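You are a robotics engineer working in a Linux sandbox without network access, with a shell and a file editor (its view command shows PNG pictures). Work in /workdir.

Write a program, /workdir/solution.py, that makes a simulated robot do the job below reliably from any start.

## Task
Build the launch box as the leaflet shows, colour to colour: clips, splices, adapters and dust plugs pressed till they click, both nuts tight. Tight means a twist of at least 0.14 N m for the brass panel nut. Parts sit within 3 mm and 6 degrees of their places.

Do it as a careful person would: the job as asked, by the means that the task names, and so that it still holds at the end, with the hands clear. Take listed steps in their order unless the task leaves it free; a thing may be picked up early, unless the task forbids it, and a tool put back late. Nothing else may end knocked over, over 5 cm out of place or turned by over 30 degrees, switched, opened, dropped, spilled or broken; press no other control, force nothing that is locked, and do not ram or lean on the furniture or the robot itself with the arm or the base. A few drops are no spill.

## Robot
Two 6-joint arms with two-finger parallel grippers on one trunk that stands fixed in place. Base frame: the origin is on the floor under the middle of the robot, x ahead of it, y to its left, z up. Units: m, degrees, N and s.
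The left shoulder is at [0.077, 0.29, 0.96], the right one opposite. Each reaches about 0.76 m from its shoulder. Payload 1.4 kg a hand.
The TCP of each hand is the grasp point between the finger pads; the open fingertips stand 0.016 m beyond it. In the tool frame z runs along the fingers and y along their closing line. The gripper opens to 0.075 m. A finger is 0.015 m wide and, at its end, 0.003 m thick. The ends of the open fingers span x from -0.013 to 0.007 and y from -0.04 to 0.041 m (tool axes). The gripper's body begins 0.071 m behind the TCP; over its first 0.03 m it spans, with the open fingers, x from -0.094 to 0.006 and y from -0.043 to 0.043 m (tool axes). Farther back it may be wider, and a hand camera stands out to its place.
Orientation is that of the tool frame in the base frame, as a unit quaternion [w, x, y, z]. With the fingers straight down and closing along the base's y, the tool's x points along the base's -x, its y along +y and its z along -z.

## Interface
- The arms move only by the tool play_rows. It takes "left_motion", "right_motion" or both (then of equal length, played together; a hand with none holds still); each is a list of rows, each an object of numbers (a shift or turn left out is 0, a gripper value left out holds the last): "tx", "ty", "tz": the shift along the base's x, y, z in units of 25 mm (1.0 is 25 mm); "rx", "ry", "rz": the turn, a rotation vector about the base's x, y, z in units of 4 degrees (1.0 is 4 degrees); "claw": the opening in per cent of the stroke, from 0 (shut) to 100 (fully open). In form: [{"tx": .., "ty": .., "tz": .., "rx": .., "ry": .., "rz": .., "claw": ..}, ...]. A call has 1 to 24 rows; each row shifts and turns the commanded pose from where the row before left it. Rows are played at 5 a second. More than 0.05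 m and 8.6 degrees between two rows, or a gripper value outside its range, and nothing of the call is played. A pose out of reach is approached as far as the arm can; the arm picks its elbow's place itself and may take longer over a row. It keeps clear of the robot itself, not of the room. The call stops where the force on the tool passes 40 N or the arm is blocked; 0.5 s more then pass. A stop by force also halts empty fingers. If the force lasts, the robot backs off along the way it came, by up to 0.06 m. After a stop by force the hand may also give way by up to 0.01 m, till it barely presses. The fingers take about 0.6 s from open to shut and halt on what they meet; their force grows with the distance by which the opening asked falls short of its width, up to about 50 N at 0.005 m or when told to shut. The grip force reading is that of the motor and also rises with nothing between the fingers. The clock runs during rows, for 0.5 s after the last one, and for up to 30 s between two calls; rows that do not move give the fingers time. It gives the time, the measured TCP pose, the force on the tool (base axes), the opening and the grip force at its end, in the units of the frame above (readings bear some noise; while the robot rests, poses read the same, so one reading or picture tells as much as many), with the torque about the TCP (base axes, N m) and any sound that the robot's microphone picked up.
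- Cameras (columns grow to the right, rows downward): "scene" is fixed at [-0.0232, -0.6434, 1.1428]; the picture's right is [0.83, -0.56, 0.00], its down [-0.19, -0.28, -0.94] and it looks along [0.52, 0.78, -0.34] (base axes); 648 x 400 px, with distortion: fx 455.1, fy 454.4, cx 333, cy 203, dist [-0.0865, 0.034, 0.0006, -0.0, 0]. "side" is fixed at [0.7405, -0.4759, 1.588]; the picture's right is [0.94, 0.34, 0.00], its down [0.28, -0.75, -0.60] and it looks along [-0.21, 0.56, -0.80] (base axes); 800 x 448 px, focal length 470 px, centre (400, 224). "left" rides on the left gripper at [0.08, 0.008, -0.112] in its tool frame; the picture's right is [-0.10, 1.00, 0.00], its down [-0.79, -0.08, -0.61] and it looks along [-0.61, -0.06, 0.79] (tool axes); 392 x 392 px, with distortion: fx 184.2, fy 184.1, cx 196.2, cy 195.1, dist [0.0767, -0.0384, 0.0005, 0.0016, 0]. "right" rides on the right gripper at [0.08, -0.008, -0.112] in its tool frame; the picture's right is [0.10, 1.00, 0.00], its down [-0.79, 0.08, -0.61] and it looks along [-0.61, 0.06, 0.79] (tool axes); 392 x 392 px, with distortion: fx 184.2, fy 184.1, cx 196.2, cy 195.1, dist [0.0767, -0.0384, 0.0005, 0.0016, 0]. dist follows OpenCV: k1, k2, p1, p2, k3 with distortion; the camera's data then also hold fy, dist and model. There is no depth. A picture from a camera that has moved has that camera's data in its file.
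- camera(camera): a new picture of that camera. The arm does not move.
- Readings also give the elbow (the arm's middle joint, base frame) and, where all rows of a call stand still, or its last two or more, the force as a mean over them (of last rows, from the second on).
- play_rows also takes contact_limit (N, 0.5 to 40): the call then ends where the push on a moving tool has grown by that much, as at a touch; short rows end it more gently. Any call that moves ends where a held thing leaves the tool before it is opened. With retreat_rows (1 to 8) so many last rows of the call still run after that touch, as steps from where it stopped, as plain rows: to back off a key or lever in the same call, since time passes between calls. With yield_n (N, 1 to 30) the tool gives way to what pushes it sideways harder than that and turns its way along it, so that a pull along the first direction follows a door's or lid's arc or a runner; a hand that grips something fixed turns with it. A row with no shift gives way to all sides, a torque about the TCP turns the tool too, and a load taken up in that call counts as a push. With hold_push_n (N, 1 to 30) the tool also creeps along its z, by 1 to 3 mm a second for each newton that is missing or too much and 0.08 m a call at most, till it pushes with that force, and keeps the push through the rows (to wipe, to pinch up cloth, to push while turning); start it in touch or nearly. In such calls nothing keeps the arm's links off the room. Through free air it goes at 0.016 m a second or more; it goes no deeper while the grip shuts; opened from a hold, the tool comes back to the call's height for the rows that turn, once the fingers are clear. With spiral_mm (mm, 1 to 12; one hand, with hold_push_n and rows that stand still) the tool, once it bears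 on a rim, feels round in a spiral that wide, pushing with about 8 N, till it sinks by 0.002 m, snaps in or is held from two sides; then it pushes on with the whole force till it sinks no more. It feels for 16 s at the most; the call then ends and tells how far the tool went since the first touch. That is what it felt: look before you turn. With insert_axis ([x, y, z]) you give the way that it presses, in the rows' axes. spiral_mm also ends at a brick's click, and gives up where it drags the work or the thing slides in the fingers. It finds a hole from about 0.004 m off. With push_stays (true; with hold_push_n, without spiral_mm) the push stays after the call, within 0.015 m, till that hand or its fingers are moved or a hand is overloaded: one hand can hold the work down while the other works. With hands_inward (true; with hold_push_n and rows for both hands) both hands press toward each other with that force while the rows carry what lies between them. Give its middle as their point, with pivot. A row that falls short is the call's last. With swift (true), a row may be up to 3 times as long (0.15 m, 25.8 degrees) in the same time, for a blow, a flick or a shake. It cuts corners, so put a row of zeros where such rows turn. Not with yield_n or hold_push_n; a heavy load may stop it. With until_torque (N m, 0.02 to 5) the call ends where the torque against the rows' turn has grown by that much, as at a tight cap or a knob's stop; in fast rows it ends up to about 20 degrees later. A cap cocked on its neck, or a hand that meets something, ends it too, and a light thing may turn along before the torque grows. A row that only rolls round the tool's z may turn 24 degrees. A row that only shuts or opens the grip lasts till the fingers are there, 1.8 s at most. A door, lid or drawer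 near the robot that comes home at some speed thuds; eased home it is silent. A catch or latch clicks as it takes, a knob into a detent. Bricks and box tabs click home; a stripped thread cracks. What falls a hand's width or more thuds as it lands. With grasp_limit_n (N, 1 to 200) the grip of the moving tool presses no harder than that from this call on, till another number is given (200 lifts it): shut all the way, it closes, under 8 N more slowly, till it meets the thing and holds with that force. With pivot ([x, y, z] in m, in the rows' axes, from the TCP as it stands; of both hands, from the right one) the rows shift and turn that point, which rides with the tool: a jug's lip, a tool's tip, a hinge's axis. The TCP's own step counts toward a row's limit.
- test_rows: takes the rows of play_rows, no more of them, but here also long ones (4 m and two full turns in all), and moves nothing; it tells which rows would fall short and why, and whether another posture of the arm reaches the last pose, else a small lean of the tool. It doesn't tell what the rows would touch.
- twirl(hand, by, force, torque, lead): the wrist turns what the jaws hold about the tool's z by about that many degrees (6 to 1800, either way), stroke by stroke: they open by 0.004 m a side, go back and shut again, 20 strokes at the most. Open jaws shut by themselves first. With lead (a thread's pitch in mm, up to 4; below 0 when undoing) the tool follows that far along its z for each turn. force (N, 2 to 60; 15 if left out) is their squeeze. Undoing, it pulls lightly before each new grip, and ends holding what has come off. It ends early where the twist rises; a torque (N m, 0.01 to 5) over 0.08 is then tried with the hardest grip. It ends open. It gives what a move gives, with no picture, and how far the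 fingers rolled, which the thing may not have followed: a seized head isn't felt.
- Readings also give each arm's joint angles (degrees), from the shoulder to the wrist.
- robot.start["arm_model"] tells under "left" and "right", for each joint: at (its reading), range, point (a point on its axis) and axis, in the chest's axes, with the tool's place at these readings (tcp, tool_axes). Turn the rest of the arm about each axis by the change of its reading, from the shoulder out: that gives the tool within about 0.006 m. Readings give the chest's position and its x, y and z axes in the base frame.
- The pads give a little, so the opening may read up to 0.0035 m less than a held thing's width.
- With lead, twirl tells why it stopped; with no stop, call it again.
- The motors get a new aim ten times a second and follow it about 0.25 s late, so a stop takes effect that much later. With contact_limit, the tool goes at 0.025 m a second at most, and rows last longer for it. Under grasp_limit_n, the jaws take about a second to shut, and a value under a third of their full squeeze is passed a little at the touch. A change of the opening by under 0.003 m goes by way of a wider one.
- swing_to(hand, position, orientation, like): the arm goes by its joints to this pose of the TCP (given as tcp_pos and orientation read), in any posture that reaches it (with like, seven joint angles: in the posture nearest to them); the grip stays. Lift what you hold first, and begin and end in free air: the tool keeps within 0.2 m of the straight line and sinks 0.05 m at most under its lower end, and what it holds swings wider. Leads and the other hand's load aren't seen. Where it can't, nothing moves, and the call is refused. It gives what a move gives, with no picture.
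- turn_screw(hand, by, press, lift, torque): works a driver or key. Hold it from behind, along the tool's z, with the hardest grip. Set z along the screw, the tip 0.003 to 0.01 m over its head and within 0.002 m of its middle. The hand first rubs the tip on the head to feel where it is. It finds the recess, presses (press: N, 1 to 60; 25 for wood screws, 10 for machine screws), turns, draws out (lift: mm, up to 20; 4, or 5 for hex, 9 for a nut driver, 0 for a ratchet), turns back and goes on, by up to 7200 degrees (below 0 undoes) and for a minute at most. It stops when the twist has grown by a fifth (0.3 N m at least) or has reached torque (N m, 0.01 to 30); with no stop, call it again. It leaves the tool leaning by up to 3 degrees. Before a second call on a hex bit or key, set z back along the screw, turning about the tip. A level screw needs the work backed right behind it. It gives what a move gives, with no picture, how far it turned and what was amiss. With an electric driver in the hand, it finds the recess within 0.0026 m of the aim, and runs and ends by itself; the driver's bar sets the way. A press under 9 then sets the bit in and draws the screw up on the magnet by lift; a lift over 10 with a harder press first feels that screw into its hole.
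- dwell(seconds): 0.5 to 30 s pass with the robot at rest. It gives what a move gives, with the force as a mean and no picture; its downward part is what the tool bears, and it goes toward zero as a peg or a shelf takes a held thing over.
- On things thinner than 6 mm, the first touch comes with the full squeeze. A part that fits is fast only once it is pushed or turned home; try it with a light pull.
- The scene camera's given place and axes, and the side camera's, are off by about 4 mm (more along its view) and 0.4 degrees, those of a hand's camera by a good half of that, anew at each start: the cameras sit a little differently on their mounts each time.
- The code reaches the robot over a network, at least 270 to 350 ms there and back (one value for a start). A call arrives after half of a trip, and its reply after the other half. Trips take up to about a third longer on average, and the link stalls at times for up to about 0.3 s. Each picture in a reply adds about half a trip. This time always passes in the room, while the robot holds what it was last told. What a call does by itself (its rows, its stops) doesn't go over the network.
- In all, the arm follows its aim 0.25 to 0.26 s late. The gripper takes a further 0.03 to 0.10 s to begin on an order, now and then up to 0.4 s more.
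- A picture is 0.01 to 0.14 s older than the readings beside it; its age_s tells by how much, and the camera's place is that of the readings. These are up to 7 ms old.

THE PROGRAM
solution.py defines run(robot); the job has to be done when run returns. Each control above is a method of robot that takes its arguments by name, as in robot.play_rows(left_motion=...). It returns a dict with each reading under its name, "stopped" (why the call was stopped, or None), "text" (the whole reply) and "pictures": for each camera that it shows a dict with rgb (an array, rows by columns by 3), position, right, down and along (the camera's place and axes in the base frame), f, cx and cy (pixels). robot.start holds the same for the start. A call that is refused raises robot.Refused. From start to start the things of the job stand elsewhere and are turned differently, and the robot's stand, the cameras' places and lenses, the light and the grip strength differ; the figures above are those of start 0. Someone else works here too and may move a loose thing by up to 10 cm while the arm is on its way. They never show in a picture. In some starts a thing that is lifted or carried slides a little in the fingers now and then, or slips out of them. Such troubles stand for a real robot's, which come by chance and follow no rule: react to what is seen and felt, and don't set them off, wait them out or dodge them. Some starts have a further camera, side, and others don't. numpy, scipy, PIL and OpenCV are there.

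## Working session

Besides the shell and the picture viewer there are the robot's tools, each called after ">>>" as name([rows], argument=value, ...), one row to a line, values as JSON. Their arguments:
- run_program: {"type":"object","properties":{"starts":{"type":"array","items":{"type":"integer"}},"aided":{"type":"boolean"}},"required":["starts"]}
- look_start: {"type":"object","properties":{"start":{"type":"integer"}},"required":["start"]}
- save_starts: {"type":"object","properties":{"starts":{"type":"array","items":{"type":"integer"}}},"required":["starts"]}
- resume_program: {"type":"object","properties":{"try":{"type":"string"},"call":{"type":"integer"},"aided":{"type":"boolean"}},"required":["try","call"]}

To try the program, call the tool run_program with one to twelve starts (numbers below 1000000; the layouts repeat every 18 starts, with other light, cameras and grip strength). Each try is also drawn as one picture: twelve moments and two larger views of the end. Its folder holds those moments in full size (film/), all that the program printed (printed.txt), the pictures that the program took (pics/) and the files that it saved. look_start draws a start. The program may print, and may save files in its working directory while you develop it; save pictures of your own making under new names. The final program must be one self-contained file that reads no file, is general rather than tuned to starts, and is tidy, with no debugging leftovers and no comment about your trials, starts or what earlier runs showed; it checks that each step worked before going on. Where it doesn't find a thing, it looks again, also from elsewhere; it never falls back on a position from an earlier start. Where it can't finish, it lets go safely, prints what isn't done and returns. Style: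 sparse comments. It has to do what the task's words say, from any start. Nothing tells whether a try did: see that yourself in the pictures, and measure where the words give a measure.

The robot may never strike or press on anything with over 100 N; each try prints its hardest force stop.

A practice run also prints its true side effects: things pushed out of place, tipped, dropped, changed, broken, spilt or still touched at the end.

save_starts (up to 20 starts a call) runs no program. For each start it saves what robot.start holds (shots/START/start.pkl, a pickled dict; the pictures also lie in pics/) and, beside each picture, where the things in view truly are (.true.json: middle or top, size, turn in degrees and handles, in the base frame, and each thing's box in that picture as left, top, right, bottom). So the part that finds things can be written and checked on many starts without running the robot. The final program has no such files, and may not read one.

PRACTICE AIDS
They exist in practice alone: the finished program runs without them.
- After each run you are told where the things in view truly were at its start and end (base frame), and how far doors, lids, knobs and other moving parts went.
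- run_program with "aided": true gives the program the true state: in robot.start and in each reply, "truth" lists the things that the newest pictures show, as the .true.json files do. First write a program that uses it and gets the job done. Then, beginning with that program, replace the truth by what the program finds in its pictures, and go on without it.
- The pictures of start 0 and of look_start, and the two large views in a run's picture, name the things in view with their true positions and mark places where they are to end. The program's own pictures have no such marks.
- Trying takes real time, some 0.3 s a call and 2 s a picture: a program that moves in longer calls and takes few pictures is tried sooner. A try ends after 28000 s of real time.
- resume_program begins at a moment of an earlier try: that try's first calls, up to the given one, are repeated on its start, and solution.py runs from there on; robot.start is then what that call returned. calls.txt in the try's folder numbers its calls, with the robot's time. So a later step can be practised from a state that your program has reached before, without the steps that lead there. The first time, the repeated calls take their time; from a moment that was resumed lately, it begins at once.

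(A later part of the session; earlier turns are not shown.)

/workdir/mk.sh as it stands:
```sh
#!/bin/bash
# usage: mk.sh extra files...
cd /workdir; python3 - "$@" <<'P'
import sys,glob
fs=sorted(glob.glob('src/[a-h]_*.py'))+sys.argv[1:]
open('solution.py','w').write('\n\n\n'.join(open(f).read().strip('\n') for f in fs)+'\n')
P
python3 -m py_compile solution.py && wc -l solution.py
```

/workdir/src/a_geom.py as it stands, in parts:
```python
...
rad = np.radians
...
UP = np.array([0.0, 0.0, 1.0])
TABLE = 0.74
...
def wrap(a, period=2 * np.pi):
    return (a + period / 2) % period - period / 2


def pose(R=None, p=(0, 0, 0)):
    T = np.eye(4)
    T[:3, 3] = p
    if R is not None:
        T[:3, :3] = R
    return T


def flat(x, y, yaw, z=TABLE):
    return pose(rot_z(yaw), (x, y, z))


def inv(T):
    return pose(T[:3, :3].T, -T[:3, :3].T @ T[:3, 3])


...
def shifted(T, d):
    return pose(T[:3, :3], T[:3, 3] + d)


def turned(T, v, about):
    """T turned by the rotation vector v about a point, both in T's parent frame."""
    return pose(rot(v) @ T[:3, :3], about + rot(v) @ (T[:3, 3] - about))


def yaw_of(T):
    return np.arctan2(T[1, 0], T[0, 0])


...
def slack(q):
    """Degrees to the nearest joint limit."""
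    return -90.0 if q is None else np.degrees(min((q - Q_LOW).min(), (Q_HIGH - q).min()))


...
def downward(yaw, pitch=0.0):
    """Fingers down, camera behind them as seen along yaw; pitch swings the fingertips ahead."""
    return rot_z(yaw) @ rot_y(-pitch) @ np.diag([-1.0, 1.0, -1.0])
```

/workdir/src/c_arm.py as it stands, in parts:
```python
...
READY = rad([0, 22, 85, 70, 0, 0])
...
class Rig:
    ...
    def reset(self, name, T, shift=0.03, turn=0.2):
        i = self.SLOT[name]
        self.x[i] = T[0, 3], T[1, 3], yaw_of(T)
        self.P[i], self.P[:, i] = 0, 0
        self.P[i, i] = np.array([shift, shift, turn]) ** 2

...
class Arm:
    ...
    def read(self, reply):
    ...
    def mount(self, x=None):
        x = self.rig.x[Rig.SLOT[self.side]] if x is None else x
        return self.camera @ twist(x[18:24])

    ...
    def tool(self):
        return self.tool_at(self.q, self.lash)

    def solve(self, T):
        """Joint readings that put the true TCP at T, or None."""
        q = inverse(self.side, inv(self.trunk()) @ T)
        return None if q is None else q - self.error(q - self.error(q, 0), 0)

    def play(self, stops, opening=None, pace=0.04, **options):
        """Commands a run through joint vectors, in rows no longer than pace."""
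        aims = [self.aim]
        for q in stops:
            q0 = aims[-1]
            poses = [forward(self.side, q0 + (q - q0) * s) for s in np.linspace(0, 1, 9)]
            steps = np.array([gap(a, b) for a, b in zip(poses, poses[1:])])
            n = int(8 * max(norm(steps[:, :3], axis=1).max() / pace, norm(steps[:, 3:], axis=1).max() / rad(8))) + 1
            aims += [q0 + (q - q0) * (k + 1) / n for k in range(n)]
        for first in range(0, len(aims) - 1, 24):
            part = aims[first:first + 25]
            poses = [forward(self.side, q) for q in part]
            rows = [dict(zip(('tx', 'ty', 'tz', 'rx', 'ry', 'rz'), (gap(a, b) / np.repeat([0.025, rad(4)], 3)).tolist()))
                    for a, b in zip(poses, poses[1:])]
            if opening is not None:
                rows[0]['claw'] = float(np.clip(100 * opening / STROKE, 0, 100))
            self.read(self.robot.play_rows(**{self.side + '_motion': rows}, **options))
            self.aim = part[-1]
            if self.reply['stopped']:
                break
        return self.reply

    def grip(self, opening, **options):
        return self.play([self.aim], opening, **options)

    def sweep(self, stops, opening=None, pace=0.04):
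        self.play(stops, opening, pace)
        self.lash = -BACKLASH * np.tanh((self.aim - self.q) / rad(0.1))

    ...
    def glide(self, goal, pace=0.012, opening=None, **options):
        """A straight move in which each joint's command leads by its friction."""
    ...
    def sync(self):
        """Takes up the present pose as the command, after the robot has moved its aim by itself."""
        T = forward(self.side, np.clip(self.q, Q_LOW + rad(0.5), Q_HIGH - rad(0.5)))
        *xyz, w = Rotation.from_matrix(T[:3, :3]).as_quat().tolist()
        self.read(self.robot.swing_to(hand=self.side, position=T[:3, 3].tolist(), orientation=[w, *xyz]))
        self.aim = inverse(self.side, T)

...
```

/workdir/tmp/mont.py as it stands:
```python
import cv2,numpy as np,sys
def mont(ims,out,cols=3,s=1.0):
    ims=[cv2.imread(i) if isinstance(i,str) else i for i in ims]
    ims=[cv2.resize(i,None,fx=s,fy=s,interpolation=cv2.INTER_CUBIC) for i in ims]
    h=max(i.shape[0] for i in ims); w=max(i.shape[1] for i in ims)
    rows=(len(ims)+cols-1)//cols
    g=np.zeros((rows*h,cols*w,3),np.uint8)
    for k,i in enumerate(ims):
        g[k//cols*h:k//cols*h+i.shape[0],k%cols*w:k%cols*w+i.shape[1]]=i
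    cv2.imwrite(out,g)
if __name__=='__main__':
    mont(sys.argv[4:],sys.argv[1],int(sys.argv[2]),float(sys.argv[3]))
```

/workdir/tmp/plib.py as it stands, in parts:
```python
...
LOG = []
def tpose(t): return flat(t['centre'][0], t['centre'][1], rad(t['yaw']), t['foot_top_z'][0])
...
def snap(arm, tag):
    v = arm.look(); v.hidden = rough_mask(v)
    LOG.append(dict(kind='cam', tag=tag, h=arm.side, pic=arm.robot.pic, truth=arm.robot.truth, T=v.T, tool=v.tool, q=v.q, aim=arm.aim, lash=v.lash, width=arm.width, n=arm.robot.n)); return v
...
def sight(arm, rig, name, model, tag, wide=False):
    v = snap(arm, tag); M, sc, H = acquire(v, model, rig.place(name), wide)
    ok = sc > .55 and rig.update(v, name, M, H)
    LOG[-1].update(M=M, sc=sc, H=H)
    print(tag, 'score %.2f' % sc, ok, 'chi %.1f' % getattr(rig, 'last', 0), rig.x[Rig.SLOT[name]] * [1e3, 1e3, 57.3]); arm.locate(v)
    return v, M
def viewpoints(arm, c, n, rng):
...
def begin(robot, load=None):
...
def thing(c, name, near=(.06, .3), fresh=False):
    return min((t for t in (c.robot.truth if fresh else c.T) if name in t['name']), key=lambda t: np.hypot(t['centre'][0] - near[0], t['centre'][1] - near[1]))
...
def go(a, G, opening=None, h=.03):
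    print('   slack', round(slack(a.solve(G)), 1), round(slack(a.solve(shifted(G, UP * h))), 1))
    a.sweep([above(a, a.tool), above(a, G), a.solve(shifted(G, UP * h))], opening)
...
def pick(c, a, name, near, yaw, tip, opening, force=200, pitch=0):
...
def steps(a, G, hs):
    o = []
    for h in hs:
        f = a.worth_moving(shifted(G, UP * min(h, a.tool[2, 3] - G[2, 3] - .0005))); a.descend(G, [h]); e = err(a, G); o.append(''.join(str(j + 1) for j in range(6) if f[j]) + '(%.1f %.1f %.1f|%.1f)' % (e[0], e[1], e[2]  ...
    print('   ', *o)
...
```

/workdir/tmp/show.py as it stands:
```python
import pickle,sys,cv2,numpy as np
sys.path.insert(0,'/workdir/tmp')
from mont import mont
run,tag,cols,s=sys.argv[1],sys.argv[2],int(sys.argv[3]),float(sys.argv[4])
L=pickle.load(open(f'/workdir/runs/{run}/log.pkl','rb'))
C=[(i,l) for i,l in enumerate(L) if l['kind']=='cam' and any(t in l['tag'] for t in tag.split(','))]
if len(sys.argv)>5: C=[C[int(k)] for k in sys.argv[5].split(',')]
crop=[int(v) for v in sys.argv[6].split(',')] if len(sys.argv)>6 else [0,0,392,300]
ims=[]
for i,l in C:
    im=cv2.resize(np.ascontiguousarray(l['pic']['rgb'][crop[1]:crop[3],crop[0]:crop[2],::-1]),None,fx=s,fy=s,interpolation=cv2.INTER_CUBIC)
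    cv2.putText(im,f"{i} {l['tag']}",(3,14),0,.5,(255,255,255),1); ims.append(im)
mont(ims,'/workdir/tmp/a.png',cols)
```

View /workdir/tmp/a.png

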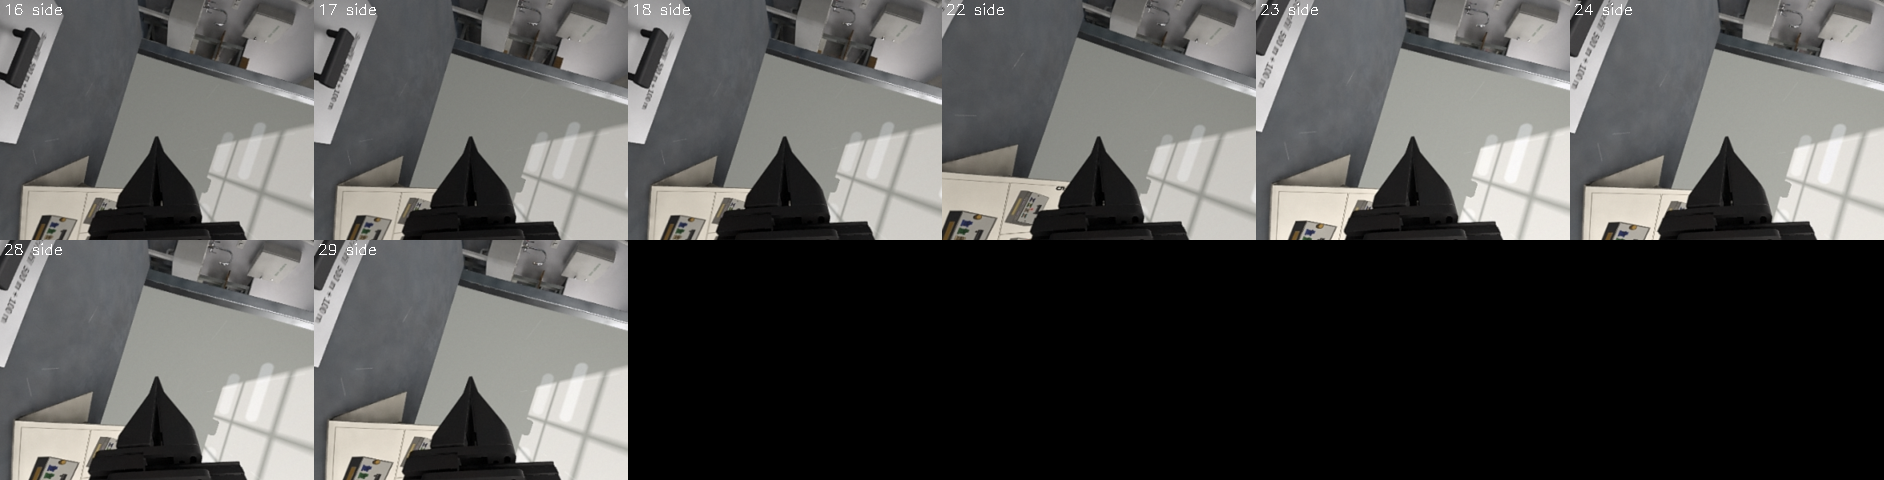

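```bash
cd /workdir
python3 - <<'E'
s=open('src/c_arm.py').read()
s=s.replace('''            self.aim = part[-1]
            if self.reply['stopped']:
                break
''','''            self.aim = part[-1]
            if self.reply['stopped'] or 'out of reach' in self.reply['text']:
                reply = self.reply
                self.sync()
                return reply
''')
open('src/c_arm.py','w').write(s)
E
cat > tmp/p7.py <<'E'
def close(a, p, azs, tag):
    for az in azs:
        Rm = downward(rad(az), rad(42)); e = p + np.array([-.045 * np.cos(rad(az)), -.045 * np.sin(rad(az)), .066]); G = pose(Rm, e - Rm @ a.mount()[:3, 3])
        if slack(a.solve(G)) < 3 or slack(a.solve(shifted(G, UP * .04))) < 3: print('no', az); continue
        a.sweep([a.solve(shifted(G, UP * .04)), a.solve(G)], 0); snap(a, tag)
def run(robot):
    c = begin(robot); L, R, rig = c.L, c.R, c.rig; rng = np.random.default_rng(0)
    W = tpose(thing(c, 'launch case')); rig.reset('case', W, .0005, .005); L.sync(); R.sync()
    try:
        L.sweep([READY + rad([40, 0, 0, 0, 0, 0])])
        for q in viewpoints(R, W[:3, 3], 8, rng):
            R.sweep([q]); sight(R, rig, 'case', c.case, 'cal', True)
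        R.sweep([READY]); snap(R, 'x'); S = np.array([.40, -.47, TABLE])
        for i, (name, near, tip, op) in enumerate((('blue panel', (.392, -.314), .015, .03), ('green dust', (.448, -.388), .012, .025), ('nut', (.39, -.401), .009, .04), ('clip', (.434, -.196), .003, .04), ('splice', (.413, -.03), .002, .02))):
            def yaw(P): return wrap(yaw_of(P), np.pi) if name not in ('nut', 'clip') else 0
            H = pick(c, R, name, near, yaw, tip, op, 20); to = np.array([.47, -.47, TABLE]) if i == 0 else to
            G = flat(*to[:2], yaw_of(R.tool @ H) - yaw_of(R.tool) + np.pi - .3) @ inv(H); go(R, G); steps(R, G, (.012, .005, .0005)); R.grip(op); R.glide(shifted(R.tool, UP * .05))
            close(R, to, (-55, -17, 20, 50), 'near ' + name); c.T = c.robot.truth + c.T
            H = pick(c, R, name, to[:2], yaw, .005 if tip > .005 else .002, op, 20, rad(-33)); P = R.tool @ H
            G = turned(R.tool, R.tool[:3, 1] * -rad(83), P[:3, 3]); lie = np.array([.55, -.47 + .03 * i, TABLE])
            mid = H[:3, 3] + H[:3, 2] * .008; G[:3, 3] = lie + UP * .014 - G[:3, :3] @ mid; R.sweep([R.solve(shifted(G, UP * .06))]); snap(R, 'held ' + name); R.glide(shifted(G, UP * .005)); R.grip(op); R.glide(shifted(R.tool, UP * .05))
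            close(R, lie, (-40, 0, 35), 'lie ' + name); c.T = [t for t in robot.start['truth']]
    finally:
        pickle.dump(LOG, open('log.pkl', 'wb'))
E
./mk.sh tmp/plib.py tmp/p7.py
```

```text
951 solution.py
```

>>> run_program(starts=[12], aided=true)

```text
start 12: the program crashed; ended at 69 s after 47 calls; force stops 0; side effects: none; picture: runs/014_start12/film.png
truly, at the start (base frame, m): launch case middle [0.543, -0.053, 0.769], turned -88.0 degrees; yellow launch spool middle [0.466, 0.258, 0.753], turned 67.0 degrees; orange launch spool middle [0.424, 0.153, 0.753], turned 1.0 degrees; port panel middle [0.631, 0.211, 0.754], turned -93.0 degrees; hub clip middle [0.434, -0.196, 0.746], turned 129.0 degrees; hub clip middle [0.656, -0.102, 0.746], turned -20.0 degrees; mechanical splice middle [0.413, -0.03, 0.743], turned -43.0 degrees; mechanical splice middle [0.638, -0.221, 0.743], turned -17.0 degrees; brass panel nut middle [0.526, -0.423, 0.749], turned -49.0 degrees; brass panel nut middle [0.39, -0.401, 0.749], turned -115.0 degrees; blue panel adapter middle [0.392, -0.314, 0.753], turned 48.0 degrees; blue dust plug middle [0.558, -0.21, 0.757], turned -172.0 degrees; green panel adapter middle [0.626, -0.295, 0.753], turned 11.0 degrees; green dust plug middle [0.448, -0.388, 0.75], turned -169.0 degrees; beige panel adapter middle [0.456, -0.271, 0.753], turned 38.0 degrees; beige dust plug middle [0.441, -0.329, 0.75], turned -41.0 degrees
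truly, at the end (base frame, m): launch case middle [0.543, -0.053, 0.769], turned -88.0 degrees; yellow launch spool middle [0.466, 0.258, 0.753], turned 67.0 degrees; orange launch spool middle [0.424, 0.153, 0.753], turned 1.0 degrees; port panel middle [0.631, 0.211, 0.754], turned -93.0 degrees; hub clip middle [0.434, -0.196, 0.746], turned 129.0 degrees; hub clip middle [0.656, -0.102, 0.746], turned -20.0 degrees; mechanical splice middle [0.413, -0.03, 0.743], turned -43.0 degrees; mechanical splice middle [0.638, -0.221, 0.743], turned -17.0 degrees; brass panel nut middle [0.526, -0.423, 0.749], turned -49.0 degrees; brass panel nut middle [0.39, -0.401, 0.749], turned -115.0 degrees; blue panel adapter middle [0.474, -0.471, 0.753], turned -16.0 degrees; blue dust plug middle [0.558, -0.21, 0.757], turned -172.0 degrees; green panel adapter middle [0.626, -0.295, 0.753], turned 11.0 degrees; green dust plug middle [0.448, -0.388, 0.75], turned -169.0 degrees; beige panel adapter middle [0.456, -0.271, 0.753], turned 38.0 degrees; beige dust plug middle [0.441, -0.329, 0.75], turned -41.0 degrees
cal score 0.85 True chi 4.7 [542.97 -52.98 -87.99]
cal score 0.94 True chi 1.7 [542.97 -53.   -87.94]
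cal score 0.94 True chi 1.6 [542.96 -53.   -87.93]
cal score 0.95 True chi 1.2 [542.96 -53.   -87.92]
cal score 0.92 True chi 2.0 [542.96 -53.01 -87.88]
cal score 0.94 True chi 1.0 [542.96 -53.01 -87.89]
cal score 0.94 True chi 0.9 [542.96 -53.01 -87.89]
cal score 0.88 True chi 7.4 [542.96 -53.01 -87.87]
   slack 54.9 47.0
    23456(-2.8 0.6 -1.1|1.1) 245(-0.5 -0.2 -1.2|0.8) 246(-0.7 -0.1 -1.0|0.9) 246(-0.5 -0.2 -0.6|0.9) 246(-0.0 -0.5 -0.7|0.8)
picked blue panel [ 0.48 -0.27 -1.35  0.41  0.65 -0.32] width 0.0109 grip 24.9
   slack 33.4 28.5
    23456(-1.8 -1.0 -0.2|1.3) 245(-1.7 0.1 -1.2|1.0) 2456(2.0 0.1 0.6|0.7)
   slack -90.0 -90.0
Traceback (most recent call last):
  File "solution.py", line 946, in run
    H = pick(c, R, name, to[:2], yaw, .005 if tip > .005 else .002, op, 20, rad(-33)); P = R.tool @ H
  File "solution.py", line 885, in pick
    if k == 0 or norm(P[:3, 3] - P0[:3, 3]) > .005: go(a, G, opening, .04); snap(a, 'hover')
                                                    ~~^^^^^^^^^^^^^^^^^^^^
  File "solution.py", line 879, in go
    a.sweep([above(a, a.tool), above(a, G), a.solve(shifted(G, UP * h))], opening)
    ~~~~~~~^^^^^^^^^^^^^^^^^^^^^^^^^^^^^^^^^^^^^^^^^^^^^^^^^^^^^^^^^^^^^^^^^^^^^^^
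  File "solution.py", line 730, in sweep
    self.play(stops, opening, pace)
    ~~~~~~~~~^^^^^^^^^^^^^^^^^^^^^^
  File "solution.py", line 707, in play
    poses = [forward(self.side, q0 + (q - q0) * s) for s in np.linspace(0, 1, 9)]
                                      ~~^~~~
TypeError: unsupported operand type(s) for -: 'NoneType' and 'float'
```

```bash
cd /workdir; python3 tmp/show.py 014_start12 near,lie 7 1.5 $(python3 -c "
import pickle;L=pickle.load(open('runs/014_start12/log.pkl','rb'));print(','.join(map(str,range(len([l for l in L if 'near' in l['tag'] or 'lie' in l['tag']])))))") 110,0,290,150
```

```text
(no output)
```

View /workdir/tmp/a.png

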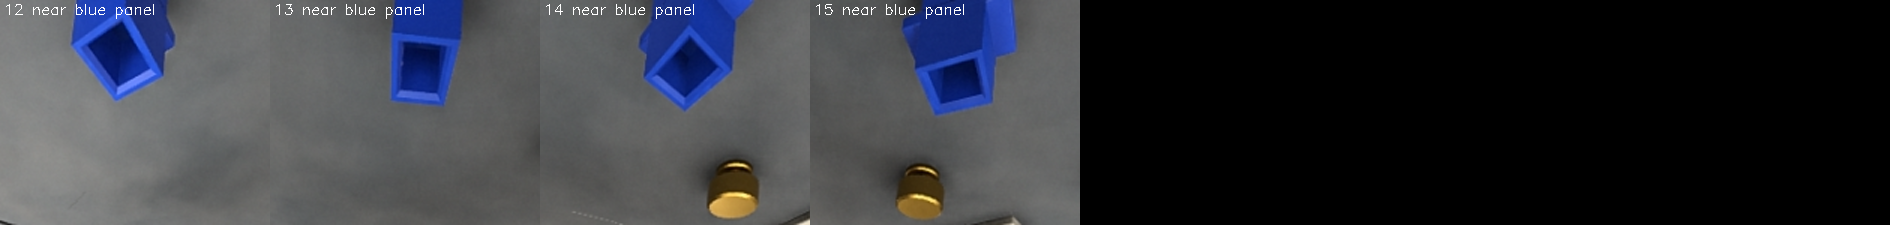

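```bash
cd /workdir; ls; ls src tmp; cat mk.sh; wc -l src/* tmp/*.py
```

```text
__pycache__
mk.sh
pics
runs
shots
solution.py
src
start0
tmp
src:
a_geom.py
b_vision.py
c_arm.py
kin.py
vis0.py
xlib.py

tmp:
a.png
b.png
bundle.py
cal.pkl
casepar.pkl
lay.py
mont.py
ov.py
p1.py
p2.py
p3.py
p4.py
p5.py
p6.py
p7.py
plib.py
show.py
side0.png
side1.png
side2.png
t10.py
t10b.py
t11.py
t12.py
t13.py
t14.py
t15.py
t16.py
t2.py
t3.py
t4.py
t5.py
t6.py
t7.py
t8.py
t9.py
truth.py
x2.py
x3.py
#!/bin/bash
# usage: mk.sh extra files...
cd /workdir; python3 - "$@" <<'P'
import sys,glob
fs=sorted(glob.glob('src/[a-h]_*.py'))+sys.argv[1:]
open('solution.py','w').write('\n\n\n'.join(open(f).read().strip('\n') for f in fs)+'\n')
P
python3 -m py_compile solution.py && wc -l solution.py
   182 src/a_geom.py
   367 src/b_vision.py
   249 src/c_arm.py
    19 src/kin.py
   130 src/vis0.py
    91 src/xlib.py
    55 tmp/bundle.py
    19 tmp/lay.py
    12 tmp/mont.py
    23 tmp/ov.py
    31 tmp/p1.py
    22 tmp/p2.py
    23 tmp/p3.py
    15 tmp/p4.py
    26 tmp/p5.py
    13 tmp/p6.py
    24 tmp/p7.py
   125 tmp/plib.py
    13 tmp/show.py
    38 tmp/t10.py
    38 tmp/t10b.py
    17 tmp/t11.py
    29 tmp/t12.py
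    18 tmp/t13.py
    15 tmp/t14.py
    51 tmp/t15.py
    53 tmp/t16.py
    15 tmp/t2.py
    16 tmp/t3.py
    11 tmp/t4.py
    19 tmp/t5.py
    22 tmp/t6.py
    10 tmp/t7.py
    13 tmp/t8.py
    20 tmp/t9.py
    13 tmp/truth.py
    38 tmp/x2.py
    38 tmp/x3.py
  1913 total
```

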